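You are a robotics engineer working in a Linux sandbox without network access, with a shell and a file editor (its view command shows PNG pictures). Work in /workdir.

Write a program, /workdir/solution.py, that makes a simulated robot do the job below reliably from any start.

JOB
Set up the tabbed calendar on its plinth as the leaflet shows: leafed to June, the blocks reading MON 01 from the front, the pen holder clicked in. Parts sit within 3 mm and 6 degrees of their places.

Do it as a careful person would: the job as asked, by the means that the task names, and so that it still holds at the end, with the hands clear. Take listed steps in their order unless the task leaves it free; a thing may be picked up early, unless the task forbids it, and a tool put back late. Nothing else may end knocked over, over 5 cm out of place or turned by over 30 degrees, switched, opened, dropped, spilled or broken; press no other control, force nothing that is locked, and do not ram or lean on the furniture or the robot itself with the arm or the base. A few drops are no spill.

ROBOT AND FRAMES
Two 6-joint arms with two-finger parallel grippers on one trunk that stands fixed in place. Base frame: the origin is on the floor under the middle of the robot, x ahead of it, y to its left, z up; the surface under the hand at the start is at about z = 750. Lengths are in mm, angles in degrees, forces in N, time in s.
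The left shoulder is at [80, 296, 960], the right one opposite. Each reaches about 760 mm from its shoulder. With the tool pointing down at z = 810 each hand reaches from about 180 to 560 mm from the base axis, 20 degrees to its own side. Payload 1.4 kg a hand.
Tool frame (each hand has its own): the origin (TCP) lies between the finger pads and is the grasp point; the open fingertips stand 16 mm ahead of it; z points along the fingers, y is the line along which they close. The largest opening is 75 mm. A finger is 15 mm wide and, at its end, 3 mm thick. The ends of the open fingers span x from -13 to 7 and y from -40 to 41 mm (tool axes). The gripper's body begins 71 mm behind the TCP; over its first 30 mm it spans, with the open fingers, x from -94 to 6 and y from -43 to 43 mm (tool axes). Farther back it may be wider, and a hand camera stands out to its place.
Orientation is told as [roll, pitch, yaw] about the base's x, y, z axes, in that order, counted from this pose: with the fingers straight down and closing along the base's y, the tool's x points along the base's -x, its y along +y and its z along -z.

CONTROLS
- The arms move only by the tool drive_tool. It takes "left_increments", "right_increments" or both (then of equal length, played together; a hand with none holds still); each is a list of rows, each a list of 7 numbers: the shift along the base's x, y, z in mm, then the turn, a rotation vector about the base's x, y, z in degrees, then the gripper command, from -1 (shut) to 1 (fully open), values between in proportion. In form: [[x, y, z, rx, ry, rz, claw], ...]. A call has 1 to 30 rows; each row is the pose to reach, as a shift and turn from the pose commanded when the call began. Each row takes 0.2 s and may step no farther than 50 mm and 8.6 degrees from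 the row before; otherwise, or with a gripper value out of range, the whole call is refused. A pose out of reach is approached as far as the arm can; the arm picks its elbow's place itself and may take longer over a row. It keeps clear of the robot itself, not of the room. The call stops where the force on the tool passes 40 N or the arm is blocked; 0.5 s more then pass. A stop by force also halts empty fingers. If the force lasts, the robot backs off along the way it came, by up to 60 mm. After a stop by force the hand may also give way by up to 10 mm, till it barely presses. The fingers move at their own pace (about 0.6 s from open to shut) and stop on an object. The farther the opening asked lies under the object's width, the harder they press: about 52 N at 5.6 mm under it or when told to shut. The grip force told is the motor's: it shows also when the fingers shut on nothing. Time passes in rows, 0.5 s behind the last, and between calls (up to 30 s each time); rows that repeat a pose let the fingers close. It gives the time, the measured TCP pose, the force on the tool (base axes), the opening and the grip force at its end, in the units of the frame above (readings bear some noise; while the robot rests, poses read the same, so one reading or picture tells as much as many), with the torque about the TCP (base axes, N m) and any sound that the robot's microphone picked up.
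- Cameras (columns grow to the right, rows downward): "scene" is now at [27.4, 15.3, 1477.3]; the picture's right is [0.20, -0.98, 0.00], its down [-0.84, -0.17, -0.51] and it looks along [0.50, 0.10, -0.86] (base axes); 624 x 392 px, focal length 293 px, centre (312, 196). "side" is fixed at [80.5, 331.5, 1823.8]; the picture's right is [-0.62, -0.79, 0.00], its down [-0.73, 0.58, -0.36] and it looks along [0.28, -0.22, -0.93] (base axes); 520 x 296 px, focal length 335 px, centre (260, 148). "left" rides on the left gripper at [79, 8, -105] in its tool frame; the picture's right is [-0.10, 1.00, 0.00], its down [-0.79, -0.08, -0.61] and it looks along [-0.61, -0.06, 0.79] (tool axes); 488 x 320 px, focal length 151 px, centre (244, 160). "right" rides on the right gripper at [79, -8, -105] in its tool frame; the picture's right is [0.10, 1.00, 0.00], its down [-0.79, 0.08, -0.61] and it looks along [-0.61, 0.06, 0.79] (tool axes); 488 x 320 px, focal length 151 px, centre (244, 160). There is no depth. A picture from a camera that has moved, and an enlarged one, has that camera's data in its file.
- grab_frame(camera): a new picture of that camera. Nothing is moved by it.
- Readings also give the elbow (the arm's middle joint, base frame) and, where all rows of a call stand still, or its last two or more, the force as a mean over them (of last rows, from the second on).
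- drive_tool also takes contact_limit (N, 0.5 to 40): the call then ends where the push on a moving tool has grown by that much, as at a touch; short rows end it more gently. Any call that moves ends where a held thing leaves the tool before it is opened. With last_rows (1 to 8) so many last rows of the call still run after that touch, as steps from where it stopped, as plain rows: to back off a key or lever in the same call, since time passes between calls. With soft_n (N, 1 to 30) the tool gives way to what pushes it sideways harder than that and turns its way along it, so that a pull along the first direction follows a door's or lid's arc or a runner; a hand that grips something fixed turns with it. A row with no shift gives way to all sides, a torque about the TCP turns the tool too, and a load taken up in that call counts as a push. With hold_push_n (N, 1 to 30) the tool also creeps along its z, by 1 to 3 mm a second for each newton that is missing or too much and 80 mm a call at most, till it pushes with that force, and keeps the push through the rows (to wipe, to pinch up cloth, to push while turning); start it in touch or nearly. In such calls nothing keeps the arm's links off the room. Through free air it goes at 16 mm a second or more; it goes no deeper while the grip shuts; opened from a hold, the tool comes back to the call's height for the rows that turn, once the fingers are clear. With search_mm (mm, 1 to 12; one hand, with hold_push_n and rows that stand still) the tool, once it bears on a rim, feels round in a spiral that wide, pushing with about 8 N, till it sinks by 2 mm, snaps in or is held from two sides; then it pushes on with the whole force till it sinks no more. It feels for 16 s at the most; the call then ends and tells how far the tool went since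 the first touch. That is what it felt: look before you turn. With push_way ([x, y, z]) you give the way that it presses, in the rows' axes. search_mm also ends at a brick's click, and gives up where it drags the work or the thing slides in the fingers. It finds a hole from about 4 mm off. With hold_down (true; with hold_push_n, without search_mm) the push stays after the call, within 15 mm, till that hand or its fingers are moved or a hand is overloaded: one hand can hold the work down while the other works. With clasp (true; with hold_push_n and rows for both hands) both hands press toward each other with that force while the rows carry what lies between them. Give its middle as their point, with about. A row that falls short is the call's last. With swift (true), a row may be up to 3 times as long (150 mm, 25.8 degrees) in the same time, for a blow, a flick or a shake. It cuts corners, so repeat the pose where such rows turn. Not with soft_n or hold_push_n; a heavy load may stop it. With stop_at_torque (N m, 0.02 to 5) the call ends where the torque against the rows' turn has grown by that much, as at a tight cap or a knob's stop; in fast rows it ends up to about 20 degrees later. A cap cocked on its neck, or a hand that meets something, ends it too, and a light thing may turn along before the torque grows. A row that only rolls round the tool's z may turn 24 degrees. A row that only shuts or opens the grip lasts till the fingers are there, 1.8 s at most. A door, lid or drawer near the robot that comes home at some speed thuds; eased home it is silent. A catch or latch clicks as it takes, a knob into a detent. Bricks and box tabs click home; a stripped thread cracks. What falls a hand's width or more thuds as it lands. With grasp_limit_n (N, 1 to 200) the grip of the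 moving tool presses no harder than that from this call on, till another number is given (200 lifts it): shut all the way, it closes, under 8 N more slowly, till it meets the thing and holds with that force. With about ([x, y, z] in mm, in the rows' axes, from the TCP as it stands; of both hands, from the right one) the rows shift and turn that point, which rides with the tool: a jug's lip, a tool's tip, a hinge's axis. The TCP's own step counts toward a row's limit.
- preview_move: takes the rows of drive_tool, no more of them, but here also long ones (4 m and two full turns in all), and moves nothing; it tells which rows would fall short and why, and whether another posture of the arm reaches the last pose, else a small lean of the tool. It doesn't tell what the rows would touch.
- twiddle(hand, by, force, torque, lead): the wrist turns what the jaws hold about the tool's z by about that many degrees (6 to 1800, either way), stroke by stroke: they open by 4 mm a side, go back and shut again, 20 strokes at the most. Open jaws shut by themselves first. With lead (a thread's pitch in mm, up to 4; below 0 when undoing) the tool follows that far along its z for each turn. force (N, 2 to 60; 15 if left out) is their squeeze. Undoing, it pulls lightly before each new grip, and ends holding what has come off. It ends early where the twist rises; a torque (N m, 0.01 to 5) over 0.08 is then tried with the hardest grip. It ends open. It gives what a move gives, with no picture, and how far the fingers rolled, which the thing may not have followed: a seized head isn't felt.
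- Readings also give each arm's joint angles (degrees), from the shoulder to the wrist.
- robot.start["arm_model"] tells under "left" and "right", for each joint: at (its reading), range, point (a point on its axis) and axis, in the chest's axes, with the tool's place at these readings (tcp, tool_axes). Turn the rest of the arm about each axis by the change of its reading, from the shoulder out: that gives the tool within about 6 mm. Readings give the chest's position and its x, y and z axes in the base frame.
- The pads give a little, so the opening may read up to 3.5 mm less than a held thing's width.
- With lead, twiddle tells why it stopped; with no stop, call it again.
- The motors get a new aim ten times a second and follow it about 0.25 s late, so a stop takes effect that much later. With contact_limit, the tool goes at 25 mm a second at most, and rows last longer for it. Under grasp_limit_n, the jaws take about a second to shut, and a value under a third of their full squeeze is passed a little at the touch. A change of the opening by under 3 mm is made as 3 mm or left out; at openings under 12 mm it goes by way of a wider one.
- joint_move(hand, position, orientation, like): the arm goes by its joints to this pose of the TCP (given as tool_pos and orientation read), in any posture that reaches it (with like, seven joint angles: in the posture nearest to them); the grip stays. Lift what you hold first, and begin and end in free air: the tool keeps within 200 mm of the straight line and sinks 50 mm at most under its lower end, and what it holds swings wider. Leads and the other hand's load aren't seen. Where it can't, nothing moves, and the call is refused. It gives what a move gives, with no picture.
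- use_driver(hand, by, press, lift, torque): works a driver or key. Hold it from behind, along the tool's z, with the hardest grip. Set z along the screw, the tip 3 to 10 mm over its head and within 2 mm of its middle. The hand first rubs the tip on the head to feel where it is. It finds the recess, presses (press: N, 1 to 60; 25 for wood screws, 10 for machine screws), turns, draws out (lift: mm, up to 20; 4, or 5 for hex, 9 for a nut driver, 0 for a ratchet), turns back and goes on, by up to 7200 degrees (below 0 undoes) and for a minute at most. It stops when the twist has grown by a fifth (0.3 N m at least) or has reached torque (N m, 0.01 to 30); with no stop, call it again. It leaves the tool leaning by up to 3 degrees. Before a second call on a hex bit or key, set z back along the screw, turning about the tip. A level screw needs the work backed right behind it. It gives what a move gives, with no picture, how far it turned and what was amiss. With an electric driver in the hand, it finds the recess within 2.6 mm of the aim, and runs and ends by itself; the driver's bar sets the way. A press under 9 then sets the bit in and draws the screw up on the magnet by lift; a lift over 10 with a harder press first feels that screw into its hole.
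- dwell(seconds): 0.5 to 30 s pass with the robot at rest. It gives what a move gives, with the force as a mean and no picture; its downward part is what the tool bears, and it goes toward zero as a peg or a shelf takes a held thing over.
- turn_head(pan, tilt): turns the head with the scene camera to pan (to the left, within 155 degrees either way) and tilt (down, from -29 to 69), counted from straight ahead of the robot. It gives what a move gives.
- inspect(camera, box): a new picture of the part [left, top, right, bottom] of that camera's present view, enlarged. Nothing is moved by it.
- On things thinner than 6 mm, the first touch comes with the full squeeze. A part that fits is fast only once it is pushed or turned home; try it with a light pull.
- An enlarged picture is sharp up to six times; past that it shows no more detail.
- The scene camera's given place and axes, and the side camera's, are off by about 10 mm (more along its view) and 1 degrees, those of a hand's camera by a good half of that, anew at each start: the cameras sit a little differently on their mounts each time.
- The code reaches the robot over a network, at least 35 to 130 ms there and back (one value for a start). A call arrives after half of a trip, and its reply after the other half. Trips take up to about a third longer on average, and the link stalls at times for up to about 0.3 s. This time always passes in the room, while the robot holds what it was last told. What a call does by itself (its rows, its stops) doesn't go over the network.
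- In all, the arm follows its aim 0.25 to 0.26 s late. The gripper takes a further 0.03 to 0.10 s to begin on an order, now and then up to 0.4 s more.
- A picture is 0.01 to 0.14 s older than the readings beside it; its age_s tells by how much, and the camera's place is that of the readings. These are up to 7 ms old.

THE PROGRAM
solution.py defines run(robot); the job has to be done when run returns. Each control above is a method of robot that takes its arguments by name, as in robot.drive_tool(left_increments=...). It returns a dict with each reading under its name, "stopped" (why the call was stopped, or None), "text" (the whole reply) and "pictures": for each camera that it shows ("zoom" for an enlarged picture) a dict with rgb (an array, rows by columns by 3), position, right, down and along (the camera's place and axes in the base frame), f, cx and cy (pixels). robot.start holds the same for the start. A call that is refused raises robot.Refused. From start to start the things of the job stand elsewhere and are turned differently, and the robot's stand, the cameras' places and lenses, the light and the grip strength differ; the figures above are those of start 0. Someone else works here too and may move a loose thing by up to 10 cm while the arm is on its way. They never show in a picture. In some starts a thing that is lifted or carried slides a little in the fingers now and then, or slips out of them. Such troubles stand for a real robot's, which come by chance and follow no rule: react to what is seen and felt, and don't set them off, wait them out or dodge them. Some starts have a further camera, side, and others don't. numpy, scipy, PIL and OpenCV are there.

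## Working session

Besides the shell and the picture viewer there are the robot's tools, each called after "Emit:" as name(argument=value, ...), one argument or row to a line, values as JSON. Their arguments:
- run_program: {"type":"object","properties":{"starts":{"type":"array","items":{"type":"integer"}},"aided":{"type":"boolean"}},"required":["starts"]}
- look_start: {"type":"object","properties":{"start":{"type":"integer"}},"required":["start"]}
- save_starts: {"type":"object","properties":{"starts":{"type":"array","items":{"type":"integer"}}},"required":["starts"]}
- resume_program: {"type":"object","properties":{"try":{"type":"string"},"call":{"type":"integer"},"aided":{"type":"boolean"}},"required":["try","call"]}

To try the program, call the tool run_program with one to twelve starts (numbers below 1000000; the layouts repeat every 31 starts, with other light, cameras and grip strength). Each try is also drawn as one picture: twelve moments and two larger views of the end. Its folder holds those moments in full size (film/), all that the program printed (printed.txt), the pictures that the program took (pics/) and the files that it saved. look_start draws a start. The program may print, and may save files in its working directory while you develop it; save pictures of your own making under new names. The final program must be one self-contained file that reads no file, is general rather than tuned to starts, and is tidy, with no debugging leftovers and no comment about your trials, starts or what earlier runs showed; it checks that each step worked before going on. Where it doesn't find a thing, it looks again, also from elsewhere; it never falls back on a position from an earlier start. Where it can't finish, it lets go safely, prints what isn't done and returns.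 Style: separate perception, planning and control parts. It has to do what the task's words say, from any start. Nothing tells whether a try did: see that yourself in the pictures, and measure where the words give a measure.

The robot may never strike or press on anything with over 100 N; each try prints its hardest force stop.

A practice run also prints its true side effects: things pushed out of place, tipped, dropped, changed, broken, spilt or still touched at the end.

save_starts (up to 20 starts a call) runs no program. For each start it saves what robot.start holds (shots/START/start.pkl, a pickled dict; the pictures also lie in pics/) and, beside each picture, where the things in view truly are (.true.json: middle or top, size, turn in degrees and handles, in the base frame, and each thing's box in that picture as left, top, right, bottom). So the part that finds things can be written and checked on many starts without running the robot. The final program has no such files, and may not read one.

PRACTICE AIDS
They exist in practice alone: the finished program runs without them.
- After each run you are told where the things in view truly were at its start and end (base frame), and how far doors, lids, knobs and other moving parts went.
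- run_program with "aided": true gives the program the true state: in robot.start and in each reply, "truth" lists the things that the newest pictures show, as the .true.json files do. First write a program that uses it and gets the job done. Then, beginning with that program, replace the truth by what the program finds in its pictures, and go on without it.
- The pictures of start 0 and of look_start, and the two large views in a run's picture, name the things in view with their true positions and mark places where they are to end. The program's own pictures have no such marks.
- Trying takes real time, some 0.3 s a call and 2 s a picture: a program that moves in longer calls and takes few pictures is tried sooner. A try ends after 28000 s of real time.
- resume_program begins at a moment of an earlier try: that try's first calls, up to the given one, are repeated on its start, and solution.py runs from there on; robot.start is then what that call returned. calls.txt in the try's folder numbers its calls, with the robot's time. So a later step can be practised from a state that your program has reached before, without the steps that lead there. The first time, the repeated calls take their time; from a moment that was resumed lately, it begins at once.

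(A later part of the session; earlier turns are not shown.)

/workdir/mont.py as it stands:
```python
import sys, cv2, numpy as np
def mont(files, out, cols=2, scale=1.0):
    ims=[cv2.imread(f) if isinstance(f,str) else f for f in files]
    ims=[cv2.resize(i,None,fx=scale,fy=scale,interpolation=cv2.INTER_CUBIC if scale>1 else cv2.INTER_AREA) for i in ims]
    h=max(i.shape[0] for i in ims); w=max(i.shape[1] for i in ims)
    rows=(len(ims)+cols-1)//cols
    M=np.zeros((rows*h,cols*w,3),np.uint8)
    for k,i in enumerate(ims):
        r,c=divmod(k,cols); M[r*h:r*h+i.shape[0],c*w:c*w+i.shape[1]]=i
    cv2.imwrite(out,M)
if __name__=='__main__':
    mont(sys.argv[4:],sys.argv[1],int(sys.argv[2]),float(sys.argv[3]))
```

```bash
cd /workdir; ./sd 102; grep -vE '^ \[[0-9]+\] (sight_block|sight_socketed|sight_large_(rack|calendar))' runs/102_start116/log.txt | cut -c1-170 | sed -E 's/ +/ /g' | head -90
```

```text
== 102_start107
move_plinth None call 89
END cube[-0.3 -0.6 -0.3] 0/0 cale[-0.4 1.7 -0.8] -1/76 bloc[-0.4 0.4 -0.3] -1/0 cube[-0.3 -0.6 -0.3] 0/0 pen[-1.6 -2.7 0. ] 14/2 hold[-0.6 -0.7 0. ] 1/0
== 102_start111
TROUBLE get_ready the right hand could not see the plinth call 57
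END cube[-0.3 -0.6 -0.3] 0/0 cale[0.6 -0.3 -0.8] 0/76 bloc[-1.4 -0.6 -0.3] 0/0 cube[-1.3 -0.6 -0.3] 0/0 pen[-0.6 -1.7 0. ] 46/1 hold[-0.6 -0.7 0. ] 16/0
== 102_start112
TROUBLE seat_holder the pen holder did not sink into its hole call 440
END cube[0.7 0.4 -0.3] 0/0 cale[-0.4 -0.3 -0.8] 0/76 bloc[-0.4 -0.6 -0.3] 0/0 cube[0.7 0.4 -0.3] 1/0 pen[-1.6 0.3 0. ] -30/2 hold[0.4 0.3 0. ] 89/0
== 102_start113
TROUBLE seat_weekday the weekday block is not where it was call 227
END cube[0.7 0.4 -0.3] 0/0 cale[-0.4 -0.3 -0.8] 0/76 bloc[-0.4 0.4 -0.3] 0/0 cube[0.7 -0.6 -0.3] 0/0 pen[0.4 1.3 0. ] -14/3 hold[-0.6 -0.7 0. ] 15/0
== 102_start114

END cube[-0.4 -0.2 -0.3] 0/0 cale[-0.2 0. -0.8] 0/76 bloc[-1.5 0.8 -0.3] 0/0 cube[-0.4 0.1 -0.3] 0/0 pen[-0.5 2. 0. ] 0/3 hold[-0.5 -0. 0. ] 15/0
== 102_start115

END cube[-0.3 -0.6 -0.3] 1/0 cale[-2.4 -0.3 -0.8] 0/76 bloc[-0.4 0.4 -0.3] 0/0 cube[-0.3 -0.6 -0.3] 0/0 pen[-1.6 -0.7 0. ] 14/1 hold[-0.6 0.3 0. ] -180/0
== 102_start116
TROUBLE get_ready the left hand could not see the plinth call 43
TROUBLE stand_calendar the calendar's back board has swung in call 192
## watch [5.8 18.3 20.7] 87.3 spread 22.5 cale[6.1 18.9 21.2] -2/88 []
== 102_start117
TROUBLE seat_red the red cube is not where it was call 315
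END cube[0.7 -0.6 -0.3] 0/0 cale[-1.4 -0.3 -0.8] -1/76 bloc[-0.4 -0.6 -0.3] 0/0 cube[-0.3 -0.6 -0.3] 0/0 pen[-0.6 0.3 0. ] -30/1 hold[0.4 -0.7 0. ] 179/0
== 102_start118
 HALT right stopped in row 3 (right hand): the held thing left the tool; the commanded pose is now the measured one [37.4 39.8 76.7 64.2 89.3 -51.3]
TROUBLE move_plinth the plinth slipped from the fingers call 77
 HALT right stopped in row 8 (right hand): the held thing left the tool; the commanded pose is now the measured one [36.9 46.1 67.7 68.3 88.8 -25.9]
TROUBLE move_plinth the plinth slipped from the fingers call 109
move_plinth None call 148
 HALT right stopped in row 5 (right hand): the held thing left the tool; the commanded pose is now the measured one [-0.1 -0.3 132.6 26.8 84.8 -5.3]
TROUBLE seat_weekday the weekday block slipped from the right hand call 282
TROUBLE seat_white the white cube did not sink into its pocket call 363
END cale[-0.2 0. -0.8] -1/76 bloc[-0.5 1.8 -0.3] -1/0
== 102_start119
TROUBLE seat_white the white cube did not sink into its pocket call 246
END cube[-0.4 -0.2 -0.3] -1/0 cale[-1.2 0. -0.8] -1/76 bloc[-0.5 -0.2 -0.3] 0/0 cube[0.6 -0.9 -0.3] 0/0 pen[1.5 -0.1 0. ] 30/3 hold[-0.5 -1. 0. ] 73/0
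== 102_start120

END cube[0.7 -0.6 -0.3] 0/0 cale[-0.4 -0.3 -0.8] 0/76 bloc[-0.4 -0.6 -0.3] 0/0 cube[0.7 -0.6 -0.3] 0/0 pen[0.4 -1.7 0. ] 14/2 hold[0.4 0.3 0. ] -46/0
== 102_start121
TROUBLE seat_holder the pen holder did not sink into its hole call 355
END cube[-1.3 0.4 -0.3] -1/0 cale[-1.4 0.7 -0.8] -1/76 bloc[-1.4 0.4 -0.3] 0/0 cube[-0.3 0.4 -0.3] 0/0 pen[-1.6 -1.7 0. ] 29/2 hold[-0.6 -0.7 0. ] 89/0
## is_ready False call 2 t 3.5 
 [1] find_pad 0.91 86 [ 2.3 -1. -0.5 0.8 0.2 0.7] wk 0.78
 [2] find_pad 0.94 88 [ 0.3 -0.4 0. 0.1 0. 0.1] wk 0.84
 [3] sight_large_plinth 0.9 244 [ 1.6 0.8 -0. -0.1 0.1 0.7] wk 0.88
 [4] level_on_plinth 0.89 242 [-0.3 0. 0.4 -0.2 0.2 -0. ] wk 0.87
 [27] measure_mount 1.0 40 [-1.1 3.2 0.3 0.8 0.1 -0.4] wk 1.0
 [28] calibrate 0.92 212 [ 6.7 -17.8 0.4 -0.4 1.5 -3.5] wk 0.69
 [29] calibrate 0.78 135 [-1.6 0.7 1.2 0.8 0.4 0.2] wk 0.48
 [30] calibrate 0.55 128 [-12.3 11.3 -1.8 0.2 0.2 0.4] wk 0.07
 [31] calibrate 0.57 122 [-13.8 8.9 -1.9 0.3 0.1 0.1] wk 0.07
 [32] calibrate 0.5 118 [-11.3 12.9 -1.3 0.1 0.2 0.5] wk 0.04
 [33] calibrate 0.51 121 [-12.9 10.5 -1.1 -0.1 0.2 0.2] wk 0.03
 [34] calibrate 0.54 126 [-13.7 11.2 -1.2 0.2 0.2 0.3] wk 0.04
 [35] calibrate 0.58 118 [-12.7 9. -2.1 0.3 0. 0. ] wk 0.11
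 [36] calibrate 0.59 120 [-12.8 11.3 -2.2 0.4 0.1 0.3] wk 0.08
 [37] calibrate 0.51 133 [-11.3 10.8 -1.6 0.2 0.2 0.6] wk 0.03
## TROUBLE get_ready the left hand could not see the plinth call 43 t 46.5 [74.9, 74.9]
## is_ready False call 49 t 52.8 
 [40] find_pad 0.91 86 [ 2.3 -0.9 -0.5 0.8 0.2 0.7] wk 0.78
 [41] find_pad 0.95 89 [ 0.3 -0.5 0. 0.1 0. 0.1] wk 0.88
 [42] sight_large_plinth 0.48 131 [-15.6 12. -0.1 -0. 0. 0.3] wk 0.03
 [43] sight_large_plinth 0.64 170 [ 0.8 1. -0.1 0. 0.1 0.9] wk 0.11
 [44] sight_large_plinth 0.25 65 [ 1.3 15.9 0.1 0. -0.1 0.8] wk 0.2
 [45] sight_large_plinth 0.63 109 [-1.1 -1.4 -0.1 0. 0.1 0.9] wk 0.06
 [46] sight_large_plinth 0.1 19 [ 1.7 -1.3 0. 0. -0. 1.2] wk 0.03
 [47] sight_large_plinth 0.32 81 [ 2.6 16. -0.1 -0. 0.1 0.9] wk 0.05
 [48] sight_large_plinth 0.08 20 [ 0.8 -1.7 -0. -0. 0. 0.7] wk 0.04
 [49] sight_large_plinth 0.08 22 [ 1.3 -0.7 -0. -0. 0. 0.3] wk 0.07
 [50] sight_large_plinth 0.07 18 [-0. -0.2 0. 0. 0. 0.3] wk 0.05
 [51] find_pad 0.91 86 [ 4.3 -0.9 -3.8 0.7 0.5 0.8] wk 0.8
 [52] find_pad 0.96 90 [ 0.2 -0.5 0.1 0.1 0. 0. ] wk 0.91
 [53] sight_large_plinth 0.51 137 [-19.4 8.2 -0.2 -0. 0.1 0.4] wk 0.04
 [54] sight_large_plinth 0.9 224 [-0.6 2. -0.1 -0. 0.1 1. ] wk 0.89
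 [55] level_on_plinth 0.85 242 [ 2.2 0. -4.3 -0. -0.4 0. ] wk 0.55
 [65] measure_mount 1.0 40 [-0. 0.2 -0.1 0.1 0. 0. ] wk 1.0
 [66] calibrate 0.84 203 [ 21.5 -14.6 -1.6 -0.9 0.8 -3.5] wk 0.3
 [67] calibrate 0.85 181 [-0.1 -0.3 -1.4 0.7 0.4 0.2] wk 0.79
 [68] calibrate 0.8 158 [-0.4 0.9 1.2 0. 0.2 0.2] wk 0.6
 [69] calibrate 0.87 182 [ 0.5 -0.9 1.3 0. 0.4 0.2] wk 0.75
 [70] calibrate 0.89 147 [-2.6 -0.3 1.1 -0.2 0.6 -0. ] wk 0.82
 [71] measure_mount 0.97 39 [-1.3 -0.6 -9.4 -0.3 0.2 0.4] wk 0.96
 [72] calibrate 0.84 202 [31.1 1. 10.4 1. -2.8 0.8] wk 0.63
 [73] calibrate 0.81 154 [-2. 1.8 2. 0.1 -0.2 -0.1] wk 0.78
 [74] calibrate 0.77 167 [-0.4 -1.7 2.6 -0.2 -0.1 0.1] wk 0.76
 [75] calibrate 0.7 182 [ 2.4 -2.2 -2.4 -0.1 0.3 -0.2] wk 0.63
 [76] calibrate 0.79 173 [-0.8 -1.5 -1.7 -0.3 0.2 -0.2] wk 0.74
 [77] sight_large_plinth 0.93 223 [ 0. -0. -0. -0. -0. -0.] wk 0.72
## get_ready None call 105 t 116.5 
## is_ready True call 105 t 116.5 
 [78] sight_large_plinth 0.92 222 [ 0. 0. 0. -0. -0. -0.] wk 0.71
## plinth_is_handy True call 106 t 116.5 
## calendar_stands False call 107 t 116.5 
 [80] learn_print 0.72 94 [-2.2 -2.1 2.7 0. 1. -0. ] wk 0.7
 [81] sight_large_plinth 0.93 223 [ 0. -0. -0. -0. -0. 0.] wk 0.73
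 [82] lift_calendar 0.99 220 [-0.4 -4.1 0.3 0.3 0.7 -0.5] wk 0.98
 [83] lift_calendar 0.92 194 [-1.6 5.6 -0.1 -0. 0.4 1. ] wk 0.92
 [84] take_by_rings 0.85 200 [ 0.4 2.1 -5.9 0.9 0.6 -0.5] wk 0.78
 [85] take_by_rings 0.76 183 [ 2.2 -2.9 -2.5 0.3 0.4 -0.3] wk 0.68
 [86] swing_open 0.81 198 [-3.2 2.8 5.6 -1.3 -1. -0.5] wk 0.71
 [87] watch_calendar 0.77 167 [ 1.3 -1.3 -5.9 -0.1 -0.6 -0.7] wk 0.81
 [88] watch_calendar 0.73 102 [-0.7 -0.8 -0.8 0.3 -0.1 -0.3] wk 0.71
## watch [ 2.3 3.9 20. ] 76.5 spread 28.75 cale[ 1.9 5. 20.2] -1/77 []
 [89] watch_calendar 0.78 171 [-1.7 -1. -0.7 0.3 0.3 -0.3] wk 0.79
 [90] watch_calendar 0.73 70 [-0.7 -1. -1.1 0.2 0.1 -0.3] wk 0.67
## watch [ 2.6 -1.3 11.9] 75.9 spread 29.0 cale[ 2.8 -0. 11.2] 0/77 []
 [91] watch_calendar 0.79 181 [-1.9 -0.3 -1. 0.1 -0.2 -0.1] wk 0.8
 [92] watch_calendar 0.74 70 [-0.6 -1. -1.2 0.2 0.1 -0.3] wk 0.7
## watch [ 1.8 -0.2 4.1] 76.3 spread 28.75 cale[1.8 1. 3.2] 0/77 []
## stand_calendar None call 160 t 188.7 
 [93] find_by_print 0.78 191 [-1.7 -0.1 4.5 0.7 -2.8 0.6] wk 0.7
 [94] inspect_calendar 0.86 61 [ 0.2 0.1 0.3 -0. 0.2 -0. ] wk 0.81
 [95] inspect_calendar 0.81 111 [-0.1 0.1 0.1 -0. 0. -0. ] wk 0.69
## calendar_stands False [3.1 0.1 0. ] m0 call 166 t 198.1 cale[ 2.8 3. -0.8] 0/76
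 [96] sight_large_plinth 0.88 115 [ 0.1 -0.1 0. -0. -0. -0. ] wk 0.78
 [97] take_by_rings 0.68 162 [-1.5 2.3 -5.1 0.4 -0.4 0.6] wk 0.67
 [98] watch_calendar 0.81 175 [ 1.5 -3.4 -4.2 -1. -7.5 -1.5] wk 0.84
 [99] watch_calendar 0.75 114 [-0.7 -0.8 -1.1 0.3 0.1 -0.3] wk 0.72
## watch [ 5.3 13.4 19.8] 83.6 spread 26.75 cale[ 5. 13.9 19.2] -2/84 []
## TROUBLE stand_calendar the calendar's back board has swung in call 192 t 229.3 [0.0, 11.3]
## calendar_stands False call 202 t 247.2 
 [103] sight_large_plinth 0.92 252 [ 0.1 -0. -0. -0. -0. 0. ] wk 0.67
 [104] swing_open 0.81 196 [-0.8 -1.8 8.1 0.4 -0.5 0.1] wk 0.7
 [105] watch_calendar 0.79 169 [-0.8 -1.1 -0.3 0. -0.8 -0.8] wk 0.8
 [106] watch_calendar 0.74 111 [-0.6 -0.9 -0.8 0.2 -0. -0.3] wk 0.71
## watch [ 2.7 2.5 26.1] 76.6 spread 29.0 cale[ 2.8 3. 26.2] -1/77 []
 [107] watch_calendar 0.77 171 [-1.2 -1.3 -0.9 0.2 0.4 -0.1] wk 0.77
 [108] watch_calendar 0.78 74 [-0.5 -1.1 -0.7 0.2 -0.2 -0.3] wk 0.76
## watch [ 1.2 -0.7 11.2] 75.6 spread 28.75 cale[ 0.8 -0. 11.2] 0/77 []
 [109] watch_calendar 0.81 187 [-0.9 -2. -1.9 0.1 -0.2 -0.4] wk 0.83
 [110] watch_calendar 0.77 73 [-0.5 -1.2 -1. 0.2 0.1 -0.3] wk 0.73
```

```bash
cd /workdir && grep -E '^##|find_by_print|inspect_cal' runs/102_start116/log.txt | cut -c1-170 | sed -E 's/ +/ /g' | tail -n +20 | head -40; echo; grep -vE '^ \[[0-9]+\] (sight_socketed|sight_large|calibrate|inspect|come_to|watch)|shows_june|turn_leaf' runs/102_start118/log.txt | cut -c1-170 | sed -E 's/ +/ /g' | awk '/is_seated_weekday True/{p=1} p' | head -50
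```

```text
## watch [ 1.2 -0.7 11.2] 75.6 spread 28.75 cale[ 0.8 -0. 11.2] 0/77 []
## watch [2.3 0.3 0.9] 76.3 spread 28.25 cale[2.8 1. 0.2] 0/77 []
## stand_calendar None call 233 t 291.0 
 [111] find_by_print 0.79 193 [-3.9 -0. 5.4 0.7 -4.5 0.6] wk 0.71
 [112] inspect_calendar 0.86 61 [ 0.2 0.1 0.3 -0. 0.2 -0. ] wk 0.81
 [113] inspect_calendar 0.8 109 [-0.1 0.1 0.1 -0. 0. 0. ] wk 0.7
## calendar_stands False [ 3.2 -0.4 0. ] m0 call 239 t 300.5 cale[ 2.8 3. -0.8] 0/77
## watch [ 5.6 15.2 19. ] 85.4 spread 24.0 cale[ 6.1 14.9 19.2] -1/86 []
## TROUBLE stand_calendar the calendar's back board has swung in call 264 t 334.3 [0.0, 11.3]
## calendar_stands False call 274 t 351.7 
## watch [ 3.7 2.5 24.6] 76.7 spread 28.75 cale[ 3.8 2.9 24.2] -1/77 []
## watch [ 1.3 -0.7 12.1] 75.7 spread 29.0 cale[ 0.8 -0. 12.2] 0/77 []
## watch [2.3 0.6 2.3] 76.7 spread 28.5 cale[2.8 2. 2.2] 0/78 []
## stand_calendar None call 301 t 395.9 
 [129] find_by_print 0.81 197 [-2.1 0.5 3. 1. -4. 0.9] wk 0.73
 [130] inspect_calendar 0.89 63 [ 0.1 -0. 0.5 -0.1 0.3 -0.1] wk 0.85
 [131] inspect_calendar 0.81 112 [-0.1 0.1 0.1 -0. 0. 0. ] wk 0.68
## calendar_stands False [ 2.8 -1.8 0. ] m0 call 307 t 405.2 cale[ 1.8 2. -0.8] 0/76
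## watch [ 5.8 18.3 20.7] 87.3 spread 22.5 cale[ 6.1 18.9 21.2] -2/88 []
## TROUBLE stand_calendar the calendar's back board has swung in call 330 t 436.1 [0.0, 11.3]
## calendar_stands False call 339 t 452.3 

## is_seated_weekday True [-0.1 -0.9 -0. -3.2 -1.1 -1.5] call 326 t 473.4 cale[-0.2 0. -0.8] -1/76 bloc[-0.5 0.8 -0.3] -1/0
 [161] sight_block_white 0.3 13 [-0. -0.3 -0. -1.1 -2.2 -2.7] wk 0.28
 [162] sight_block_white 0.38 10 [-0.3 0.1 -0. 0.8 -2.7 1.3] wk 0.34
 [163] sight_block_white 0.3 13 [-0. -0.3 -0. -1.1 -2.2 -2.7] wk 0.28
 [164] sight_block_white 0.43 12 [ 0.7 -1.4 0.1 -1.5 0.8 -2.6] wk 0.38
 [165] sight_block_white 0.28 12 [-0.3 0.5 -0.2 -0.6 2.5 0.4] wk 0.25
 [166] sight_block_white 0.4 10 [ 0.5 -0.6 0.3 1.1 -5. -0.1] wk 0.39
 [167] sight_block_white 0.28 12 [-0.3 0.5 -0.2 -0.6 2.5 0.4] wk 0.25
 [168] sight_block_white 0.49 12 [ 0. -1.5 0.3 9.5 -8.2 4.9] wk 0.41
 [169] sight_block_white 0.67 29 [ 0.8 2. 0.1 -1.4 -1.4 -10. ] wk 0.59
 [170] sight_block_white 0.8 35 [-1.5 -0.4 -0. -4.3 -2.6 9.2] wk 0.77
 [171] sight_block_white 0.74 33 [ 1.5 1.2 0.1 -3.9 3.1 5.5] wk 0.68
 [172] sight_block_white 0.57 25 [ 0.8 0.9 0. 1.8 -2.7 -7.6] wk 0.36
 [173] sight_block_white 0.5 22 [-0.4 -0.1 -0.2 1.1 0.5 0.2] wk 0.34
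 [174] sight_block_white 0.84 37 [ -2. -0.5 -1.1 -4.3 -20. 7.4] wk 0.77
 [175] sight_block_white 0.81 36 [ -0.1 0.1 -0.2 -3.5 -22.5 4. ] wk 0.74
 [176] sight_block_white 0.7 31 [ -1.4 -1.6 0. -10. 0.7 -13.1] wk 0.62
 [177] sight_block_white 0.62 27 [ 4.4 1.3 0.2 2.1 -4.5 4.6] wk 0.58
 [178] sight_block_white 0.56 25 [ 7.4 0.3 0.2 -2. -2.6 1.2] wk 0.48
 [179] sight_block_white 0.6 26 [ 5.6 2.8 0.2 3.8 -2.9 5.7] wk 0.33
 [180] sight_block_white 0.56 25 [ 7.4 0.3 0.2 -2. -2.6 1.2] wk 0.48
 [181] sight_block_white 0.47 20 [ 0.4 -0.3 -0.2 0.4 -0.1 -1.9] wk 0.38
 [182] sight_block_white 0.49 21 [-0. 0.3 -0.1 2.1 -1.6 -1.1] wk 0.38
 [183] sight_block_white 0.56 25 [ 1.2 -0.2 0.4 1.2 -3.2 1.8] wk 0.56
 [184] sight_block_white 0.49 21 [-0. 0.3 -0.1 2.1 -1.6 -1.1] wk 0.38
 [185] sight_block_white 0.53 23 [-0.4 -1.7 -0. 1.1 -0.5 -0.6] wk 0.18
 [186] sight_block_white 0.51 23 [-0.2 -1.1 -0. -0.9 0.5 0.8] wk 0.2
 [187] sight_block_white 0.51 23 [ 0.3 0.9 0. -0.6 0.3 -0.7] wk 0.15
 [188] sight_block_white 0.51 23 [-0.2 -1.1 -0. -0.9 0.5 0.8] wk 0.2
 [189] sight_block_white 0.56 25 [ 0.4 0. 0.1 13.2 -6.4 -0.6] wk 0.27
 [190] sight_block_white 0.55 24 [ 0. -0.8 -0. 11. -5.5 0.9] wk 0.26
 [191] sight_block_white 0.56 25 [-0.6 -0.9 -0.1 13.1 -6.3 -0.6] wk 0.27
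 [192] sight_block_white 0.55 24 [ 0. -0.8 -0. 11. -5.5 0.9] wk 0.26
 [193] sight_block_white 0.84 38 [-3.1 1.3 4.3 -1.9 8.1 -2.4] wk 0.72
 [194] sight_block_white 0.83 29 [-3.4 1.3 4.9 -2.7 8.1 -1.3] wk 0.73
 [195] sight_block_white 0.83 29 [-2.3 0.3 5. -2.6 8.1 1.6] wk 0.73
 [196] sight_block_white 0.73 32 [-1.1 -0.2 3.3 -3.2 4. -2.2] wk 0.48
 [197] sight_block_white 0.84 38 [-2.9 1.2 3.8 -1.6 9.1 -2.5] wk 0.66
 [198] sight_block_white 0.84 38 [-3. 1.2 3.9 -1.5 9. -1. ] wk 0.66
 [199] sight_block_white 0.83 29 [-2.2 0.2 4.8 -2.5 8.4 1.5] wk 0.73
 [200] sight_block_white 0.86 30 [-1.5 -0.2 3.5 -1.3 12.5 -3. ] wk 0.69
## is_seated_white False [359.7 244.9 -8.4 -12.1 -3.4 -20.8] call 336 t 500.9 cale[-0.2 0. -0.8] -1/76 bloc[-0.5 0.8 -0.3] -1/0
 [201] sight_block_white 0.89 39 [ 4.1 -1.4 -3.9 1.1 1.5 0.1] wk 0.82
 [202] measure_grip 0.6 9 [ 0. -0.2 0.3 0. 0.4 -0.1] wk 0.49
 [203] measure_grip 0.94 17 [-5.5 0.2 5.6 0.1 2.3 -0.3] wk 0.49
 [204] measure_grip 0.9 19 [-0.2 -0.3 0.6 -0.1 0.1 0.1] wk 0.62
 [205] sight_plinth_past_white 0.52 94 [ 1.3 -3. -0.1 0.3 -0. -0.1] wk 0.35
 [206] sight_plinth_past_white 0.52 89 [-0.1 0.5 0.2 0. 0. 0.1] wk 0.3
## hover white right true-believed [-0.3 -4.6 3.2] tilt 9 12 toolz [-0.1 0.6 -0.8] grip [-0.1 -8.8 -0.6 2.5 0.2 -0.1] call 358
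## TROUBLE seat_white the white cube did not sink into its pocket call 363 t 542.0 [0.0, 29.4]
```

```bash
cd /workdir && awk '/\[205\]/{p=1} p' runs/102_start118/log.txt | grep -E 'measure_grip|hover|past' | cut -c1-150 | sed -E 's/ +/ /g' | head -24; ./tr 102_start118 340 364; ls runs/102_start118/dbg_2[0-2]*
```

```text
 [205] sight_plinth_past_white 0.52 94 [ 1.3 -3. -0.1 0.3 -0. -0.1] wk 0.35
 [206] sight_plinth_past_white 0.52 89 [-0.1 0.5 0.2 0. 0. 0.1] wk 0.3
## hover white right true-believed [-0.3 -4.6 3.2] tilt 9 12 toolz [-0.1 0.6 -0.8] grip [-0.1 -8.8 -0.6 2.5 0.2 -0.1] call 358
 [210] measure_grip 1.0 16 [ 0. -0.3 -0.1 -0.1 -0. -0. ] wk 0.99
 [211] sight_plinth_past_white 0.5 91 [-0.2 -1.1 0.1 0.4 0. 0.1] wk 0.32
 [212] sight_plinth_past_white 0.48 81 [ 0.3 -1.1 0.2 0.1 0.1 0.1] wk 0.29
## hover white right true-believed [-1.5 -6. 3.9] tilt 9 11 toolz [-0.1 0.6 -0.8] grip [-0.5 -8.7 -0.6 2.5 0.2 -0.2] call 379
 [216] measure_grip 0.94 15 [ 0. -0.1 -0.1 -0.1 -0. 0. ] wk 0.51
 [217] sight_plinth_past_white 0.52 95 [ 1.5 -2.8 0.1 0.4 -0.1 -0.1] wk 0.36
 [218] sight_plinth_past_white 0.48 81 [-0.5 1.4 -0.1 -0.1 0. 0.3] wk 0.35
## hover white right true-believed [ 0.4 -4.2 3.8] tilt 9 12 toolz [-0.1 0.6 -0.8] grip [-0.6 -8.6 -0.6 2.4 0.1 -0.2] call 403
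 [222] measure_grip 0.94 15 [ 0.1 -0. -0.2 -0.1 -0. 0. ] wk 0.51
 [223] sight_plinth_past_white 0.53 96 [ 0.3 -1. 0.1 0.3 -0. 0. ] wk 0.34
 [224] sight_plinth_past_white 0.47 78 [ 0.5 -1. 0.1 -0. 0. 0. ] wk 0.3
## hover white right true-believed [-1.3 -4.2 2.6] tilt 8 12 toolz [-0.1 0.6 -0.8] grip [-0.6 -8.4 -0.7 2.4 0. -0.2] call 425
 [228] measure_grip 1.0 16 [ 0.1 0. -0.5 -0. -0.1 0. ] wk 0.99
 [229] sight_plinth_past_white 0.53 96 [ 0.5 -1.3 0.2 0.3 -0.1 0.1] wk 0.36
 [230] sight_plinth_past_white 0.5 84 [ 0.2 -1.3 0. 0.2 0.1 0. ] wk 0.3
## hover white right true-believed [-1.2 -3.7 2.8] tilt 8 11 toolz [-0.1 0.6 -0.8] grip [-0.6 -8. -1. 2.3 0. -0.2] call 444
 [234] measure_grip 0.94 15 [ 0.1 -0. -0.1 -0. -0. 0. ] wk 0.51
 [235] sight_plinth_past_white 0.52 95 [ 0.2 -1.1 0.4 0.3 -0. -0. ] wk 0.34
 [236] sight_plinth_past_white 0.51 86 [ 0.6 -1.1 -0. 0.1 0. 0.1] wk 0.3
## hover white right true-believed [-0.3 -3.8 3.5] tilt 8 12 toolz [-0.1 0.6 -0.8] grip [-0.6 -7.9 -1. 2.3 -0. -0.3] call 462
 [240] measure_grip 1.0 16 [ 0. 0. -0. -0. 0. -0.] wk 0.99
341 509.1 r 1 close_in/glide [598.7, -427.2, 798.9] [-2.3, -28.9, 9.8] w 56.9 0.0 F [-7.6, 2.9, 0.4] 
342 509.9 r 1 settle/settle [601.2, -426.0, 800.6] [-2.1, -29.6, 9.8] w 56.9 0.1 F [4.6, -1.9, -0.2] 
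343 510.7 r 1 settle/settle [598.8, -426.2, 797.9] [-2.1, -29.2, 9.7] w 56.9 0.0 F [-2.9, 0.9, 0.3] 
 settled True [0.9 -0.2 0.5 0.1 0. 0. ]
344 511.7 r 2 close_in/glide [598.3, -428.2, 774.4] [-1.9, -29.0, 9.7] w 56.9 0.0 F [2.1, 0.1, 0.7] 
345 512.5 r 1 settle/settle [599.6, -427.7, 774.0] [-2.1, -29.3, 9.8] w 56.9 0.0 F [0.3, -0.9, 0.1] 
 settled True [0.3 -0.8 -0.2 0.1 0.1 -0.1]
346 513.6 r 1 grasp/open_to [599.8, -428.0, 774.1] [-2.1, -29.3, 9.8] w 29.6 60.2 F [-1.5, 0.3, 0.0] 
347 515.0 r 4 lift/glide [599.8, -427.3, 817.0] [-2.1, -29.1, 9.8] w 29.6 59.8 F [-3.0, 0.2, -3.1] 
349 520.9 r 18 carry_to/go [460.4, -185.4, 1058.2] [-5.6, -27.1, 6.2] w 29.4 60.2 F [3.1, 0.5, 1.8] 
350 525.1 r 18 carry_to/go [283.9, -60.1, 1041.1] [-1.7, -42.5, 2.0] w 29.4 60.4 F [-1.3, 0.4, 1.6] 
351 527.7 r 10 carry_to/go [342.2, -79.7, 825.6] [-1.8, -43.1, 1.8] w 29.4 60.0 F [-0.5, 1.5, 2.5] 
 settled True [0.1 -0.7 0.7 0.2 -0.5 0.1]
354 531.5 r 7 bring/glide [339.4, -82.3, 803.3] [8.8, -34.7, -5.9] w 29.4 60.4 F [-0.2, 0.5, 1.5] 
355 532.3 r 1 settle/settle [339.7, -81.2, 803.7] [9.2, -34.9, -6.1] w 29.4 59.1 F [-1.1, 0.3, 0.0] 
 settled True [0.4 -0.1 0.3 0. 0. 0.2]
357 534.8 r 1 bring/glide [339.9, -79.8, 801.5] [9.6, -34.8, -5.8] w 29.4 60.1 F [-0.6, 0.1, 2.4] 
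358 535.5 r 1 settle/settle [339.9, -81.3, 799.8] [9.2, -34.8, -5.8] w 29.4 60.0 F [-0.7, -0.9, 1.9] 
 settled True [0. 0.3 0.5 0.1 -0. -0.1]
359 536.9 r 4 press/press [336.1, -83.2, 790.0] [8.6, -34.3, -5.3] w 29.4 59.8 F [-0.4, -1.4, 6.5] 
 pressed [-0. -0. -1.5] off goal [-3.7 -2.1 0.1 -0.5 0.6 0.2] true [0.4 -10.2 7.7] (1.0, 8)
360 538.5 r 5 press/press [353.7, -99.7, 788.3] [6.9, -36.1, -6.0] w 29.4 60.6 F [-2.1, -1.4, 2.8] 
 pressed [2.1 -2.1 -1.5] off goal [5.4 -11. -0.8 -2.2 -1.1 -1.6] true [17.7 6.5 7.7] (-1.0, 7)
361 539.8 r 4 press/press [350.3, -95.7, 785.8] [-4.6, -45.4, 2.5] w 29.4 59.9 F [-1.8, -2.3, 7.0] 
 pressed [1.1 -1.1 -3. ] off goal [4.8 -10.9 4.5 -2.4 -1.7 -1.6] true [15.7 4.5 8.7] (-1.0, 12)
362 540.6 r 1 lift_off/relax [351.5, -96.2, 786.7] [-4.5, -45.7, 2.2] w 29.4 59.9 F [0.7, -0.1, -0.1] 
363 542.0 r 4 lift_off/glide [350.9, -96.6, 832.8] [-4.7, -45.5, 2.4] w 29.4 59.9 F [-0.8, -1.2, -2.1] 
runs/102_start118/dbg_207_trouble_right.jpg
runs/102_start118/dbg_208_trouble_head.jpg
runs/102_start118/dbg_212_sight_plinth_past_white.jpg
runs/102_start118/dbg_213_trouble_right.jpg
runs/102_start118/dbg_214_trouble_head.jpg
runs/102_start118/dbg_218_sight_plinth_past_white.jpg
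runs/102_start118/dbg_219_trouble_right.jpg
runs/102_start118/dbg_220_trouble_head.jpg
runs/102_start118/dbg_224_sight_plinth_past_white.jpg
runs/102_start118/dbg_225_trouble_right.jpg
runs/102_start118/dbg_226_trouble_head.jpg
```

```bash
cd /workdir && cat src/eyes.py
```

```text
from arms import *
# ======================================================================
# Perception: the cameras
# ======================================================================


def given_camera(picture):
    axes = np.column_stack([picture["right"], picture["down"], picture["along"]])
    return pose(nearest_rotation(axes), picture["position"])


class Camera:
    """A camera whose pose is kept more exactly than its pictures tell."""

    def __init__(self, link, name):
        self.link, self.name = link, name
        self.lens = link.robot.start["pictures"][name]
        self.pose = given_camera(self.lens)

    def turn(self, pan, tilt):
        """Turns the head. Gives the new view."""
        self.link.call("turn_head", pan=pan, tilt=tilt)
        self.lens = self.link.picture(self.name)
        self.pose = given_camera(self.lens)
        return View(self.lens, self.pose)

    def scale_at(self, point):
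        return View(self.lens, self.pose).scale_at(point)

    def doubt_at(self, point):
        """How far off a thing at this point may seem: three shifts and three turns."""
        return np.array([1, 1, 0.3, 0.1, 0.1, 0.4])

    def look(self, points=None, margin=6):
        """A new view; with points, one enlarged on them."""
        camera, box = self.pose, None
        if points is not None:
            whole = View(self.lens, camera)
            pixels = whole.project(points)
            low, high = (np.clip(corner, 0, whole.size) for corner in (pixels.min(0) - margin, pixels.max(0) + margin))
            half = np.maximum(high - low, whole.size / 6) / 2
            middle = np.clip((low + high) / 2, half, whole.size - half)
            box = np.r_[middle - half, middle + half] if (2 * half < 0.9 * whole.size).all() else None
        return View(self.link.picture(self.name, box), camera)

    def look_for(self, model, guess, doubt, hidden=()):
        """A view of where a part may be. hidden lists the bodies that block the view, by their corners."""
        corners = transform(guess, model.ends[:, 0])
        view = self.look(corners, 4 + 2 * max(doubt[:3]) * self.scale_at(corners.mean(0)))
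        for points in hidden:
            view.hide(points)
        return view

    def sight(self, model, guess, doubt, least, hidden=(), fewest=16):
        """The pose of a part near the guessed one, or None if too small a share or too few of its pieces show."""
        fit = locate(self.look_for(model, guess, doubt, hidden), model, guess, doubt, least + 0.1)
        return fit.frame if fit.support >= least and fit.count >= fewest else None


class HandCamera(Camera):
    """The camera on a hand. Its place on the hand is measured on the outline of the fingers."""

    def __init__(self, hand):
        self.link, self.name, self.hand = hand.link, hand.name, hand
        self.lens = self.link.robot.start["pictures"][self.name]
        self.mount = inverse(hand.motor_pose()) @ given_camera(self.lens)

    @property
    def pose(self):
        return self.hand.pose @ self.mount

    def doubt_at(self, point):
        return self.hand.doubt_at(point)

    def aimed(self, rotation, target, distance, above=24.0):
        """The pose of a hand turned like this that shows a target so many degrees above its fingers."""
        sight = rotation @ self.mount[:3, :3] @ rx(above) @ Z
        return pose(rotation, target - distance * sight - rotation @ place_of(self.mount))

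    def measure_mount(self):
        """Tells whether the fingers stood out well enough."""
        eye = offset(*place_of(self.mount))
        model = Edges().add(finger_edges(self.hand.opening), inverse(eye))
        view = Camera.look(self, transform(self.hand.pose @ eye, model.ends[:, 0]), margin=18)
        view.camera = self.mount
        fit = locate(view, model, eye, (5, 4, 5, 0.4, 0.4, 0.4), enough=0.85)
        if fit.support > 0.75:
            self.mount = eye @ inverse(fit.frame) @ self.mount
        return fit.support > 0.75

    def measure_grip(self, model, grip):
        """The hand's pose in the frame of the part that it holds, or None if that does not show there."""
        held, slipped = (0.4, 0.5, 2, 0.3, 0.7, 0.3), (4, 0.6, 5, 0.6, 6, 0.6)
        view = self.look_for(model, self.hand.pose @ inverse(grip), slipped)
        view.camera = self.mount
        for doubt, least in ((held, 0.62), (slipped, 0.45)):
            fit = locate(view, model, inverse(grip), doubt)
            if fit.support > least:
                return inverse(fit.frame)
        return None

    def look(self, points=None, margin=6):
        view = super().look(points, margin)
        tool = self.hand.pose
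        for side in (1, -1):
            view.hide(transform(tool, finger_points(FINGER_HULL, side, self.hand.opening)), 2)
        view.hide(transform(tool, box_corners([-60, -50, -90], [14, 50, -56])), 2)
        return view
```

```bash
cd /workdir && grep -E 'measure_mount|calibrate|hover' runs/102_start118/log.txt | cut -c1-150| head -16; python3 mont.py /tmp/m.png 2 0.9 runs/102_start118/dbg_212* runs/102_start118/dbg_214*; grep -h 'hover' runs/102_start*/log.txt | sed -E 's/ +/ /g; s/\[ /[/g' | cut -d' ' -f3,6-11 | awk '{printf "%s; ", $0}' | cut -c1-3000
```

```text
 [56] measure_mount 1.0 40 [ 2.1  0.9  0.  -0.3  0.  -0.1] wk 1.0
 [57] calibrate 0.91 223 [ -8.3 -11.6   7.1  -1.8  -1.    4.3] wk 0.89
 [58] calibrate 0.68 149 [-1.6  0.6  1.8  0.4  0.   0.7] wk 0.69
 [59] calibrate 0.75 183 [-1.1 -0.3  1.6 -0.   0.  -0.4] wk 0.7
 [60] calibrate 0.75 160 [ 2.6  0.6  1.4 -0.2 -0.1  0.1] wk 0.58
 [61] calibrate 0.83 207 [-2.  -3.7  0.3 -0.6 -0.3 -0.3] wk 0.63
 [62] measure_mount 0.95 36 [  0.9   6.6 -10.9  -0.7   0.5   0.2] wk 0.92
 [63] calibrate 0.83 167 [-23.   -8.5  -6.8  -0.3   4.2   0.5] wk 0.81
 [64] calibrate 0.83 188 [-0.4 -1.4 -1.4 -0.1  0.3 -0.1] wk 0.63
 [65] calibrate 0.71 142 [-2.   2.3  2.1 -0.1  0.1 -0.5] wk 0.67
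 [66] calibrate 0.8 161 [-0.5 -1.5 -0.9 -0.1  0.3  0.3] wk 0.61
 [67] calibrate 0.86 190 [-2.1  1.6 -1.   0.  -0.   0.3] wk 0.72
## hover weekday right true-believed [0.6 0.7 0.2] tilt 7 9 toolz [ 0.   0.7 -0.8] grip [ 0.3 -3.1 -0.3  4.3 -0.2  0.2] call 313
## hover white right true-believed [-0.3 -4.6  3.2] tilt 9 12 toolz [-0.1  0.6 -0.8] grip [-0.1 -8.8 -0.6  2.5  0.2 -0.1] call 358
## hover white right true-believed [-1.5 -6.   3.9] tilt 9 11 toolz [-0.1  0.6 -0.8] grip [-0.5 -8.7 -0.6  2.5  0.2 -0.2] call 379
## hover white right true-believed [ 0.4 -4.2  3.8] tilt 9 12 toolz [-0.1  0.6 -0.8] grip [-0.6 -8.6 -0.6  2.4  0.1 -0.2] call 403
weekday [-0.6 2. -0.2] tilt 8 9; white [-1.5 -0.4 1.6] tilt 11 12; red [-0.6 3.4 -0.8] tilt 14 12; holder [-1.3 6.8 -6.5] tilt 16 15; pen [-1.3 1.2 -1.3] tilt 1 0; weekday [1.6 1. -0.8] tilt 9 9; white [7. 0.9 -0.4] tilt 12 12; red [-0.8 -1. -0.3] tilt 12 12; holder [-1.7 -1.8 -2.1] tilt 16 15; pen [-1. -2. -1.7] tilt 0 0; weekday [-0.2 -5.5 2.5] tilt 8 9; weekday [0.7 0.1 -0.1] tilt 10 9; white [1.3 0.9 -0.6] tilt 13 12; red [-0. -1.4 1. ] tilt 11; holder [0. -0.1 -0.7] tilt 16 15; holder [-1. 0. -1.3] tilt 18 15; pen [1.9 0.3 -2. ] tilt 0; weekday [0.6 -0.8 0.3] tilt 10 9; white [0.3 -0.1 -1.1] tilt 12 12; red [-0.1 1.3 -1. ] tilt 13; holder [2.2 0.5 3.5] tilt 16 15; pen [0.8 0.6 -1.9] tilt 1 0; weekday [2.3 -0.5 -1. ] tilt 9; white [1.6 0.4 0.3] tilt 12 12; red [-1.9 -1.4 -1.1] tilt 10 11; holder [-0.6 -0.9 -1.1] tilt 15 15; pen [0.1 0.1 -2.3] tilt 0 0; weekday [-0.7 -2.1 0.2] tilt 10 8; white [1. -0.2 0.7] tilt 12 11; red [-0.4 0.1 -0.4] tilt 12 12; holder [1.2 1. -1.2] tilt 16 15; pen [-0.1 -1.6 -0.2] tilt 1 0; weekday [1.1 0.3 -0. ] tilt 11; white [-0.5 -0.4 0.4] tilt 11 11; red [-0.6 0.3 -2. ] tilt 11; holder [-4.4 -5.9 9.4]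 tilt 17 15; pen [1.3 -1.4 -0.1] tilt 1 0; weekday [0.6 0.7 0.2] tilt 7 9; white [-0.3 -4.6 3.2] tilt 9 12; white [-1.5 -6. 3.9] tilt 9 11; white [0.4 -4.2 3.8] tilt 9 12; white [-1.3 -4.2 2.6] tilt 8 12; white [-1.2 -3.7 2.8] tilt 8 11; white [-0.3 -3.8 3.5] tilt 8 12; white [-1.4 -4.2 2.9] tilt 8 12; weekday [0.8 1.4 -0.9] tilt 10 9; white [-0.5 10.2 -3.9] tilt 8 11; white [-1.2 9.5 -3.3] tilt 8 12; white [1.7 -1. 4. ] tilt 23; red [-0.6 0. -0.9] tilt 14 12; holder [2.8 -0.8 0.4] tilt 16 15; pen [-4.3 -1.8 1.8] tilt 1 0; weekday [1.2 -0.5 -0.7] tilt 12 10; white [-1.1 -0.1 -0.3] tilt 13 12; red [-0.2 -0.4 -1.5] tilt 10 11; holder [-0. 1.5 -0.4] tilt 16 15; pen [-0.7 -3. 1.2] tilt 1 0; weekday [-1.4 1.4 0.6] tilt 10 9; white [-0. 0.4 0.4] tilt 12 12; red [-0.5 -0.7 2.3] tilt 12 12; holder [-3.1 -1.3 -1.3] tilt 15 15; holder [-1.4 -0.5 -1.2] tilt 14 14; pen [-2.3 0.9 -2.2] tilt 0 0; 
```

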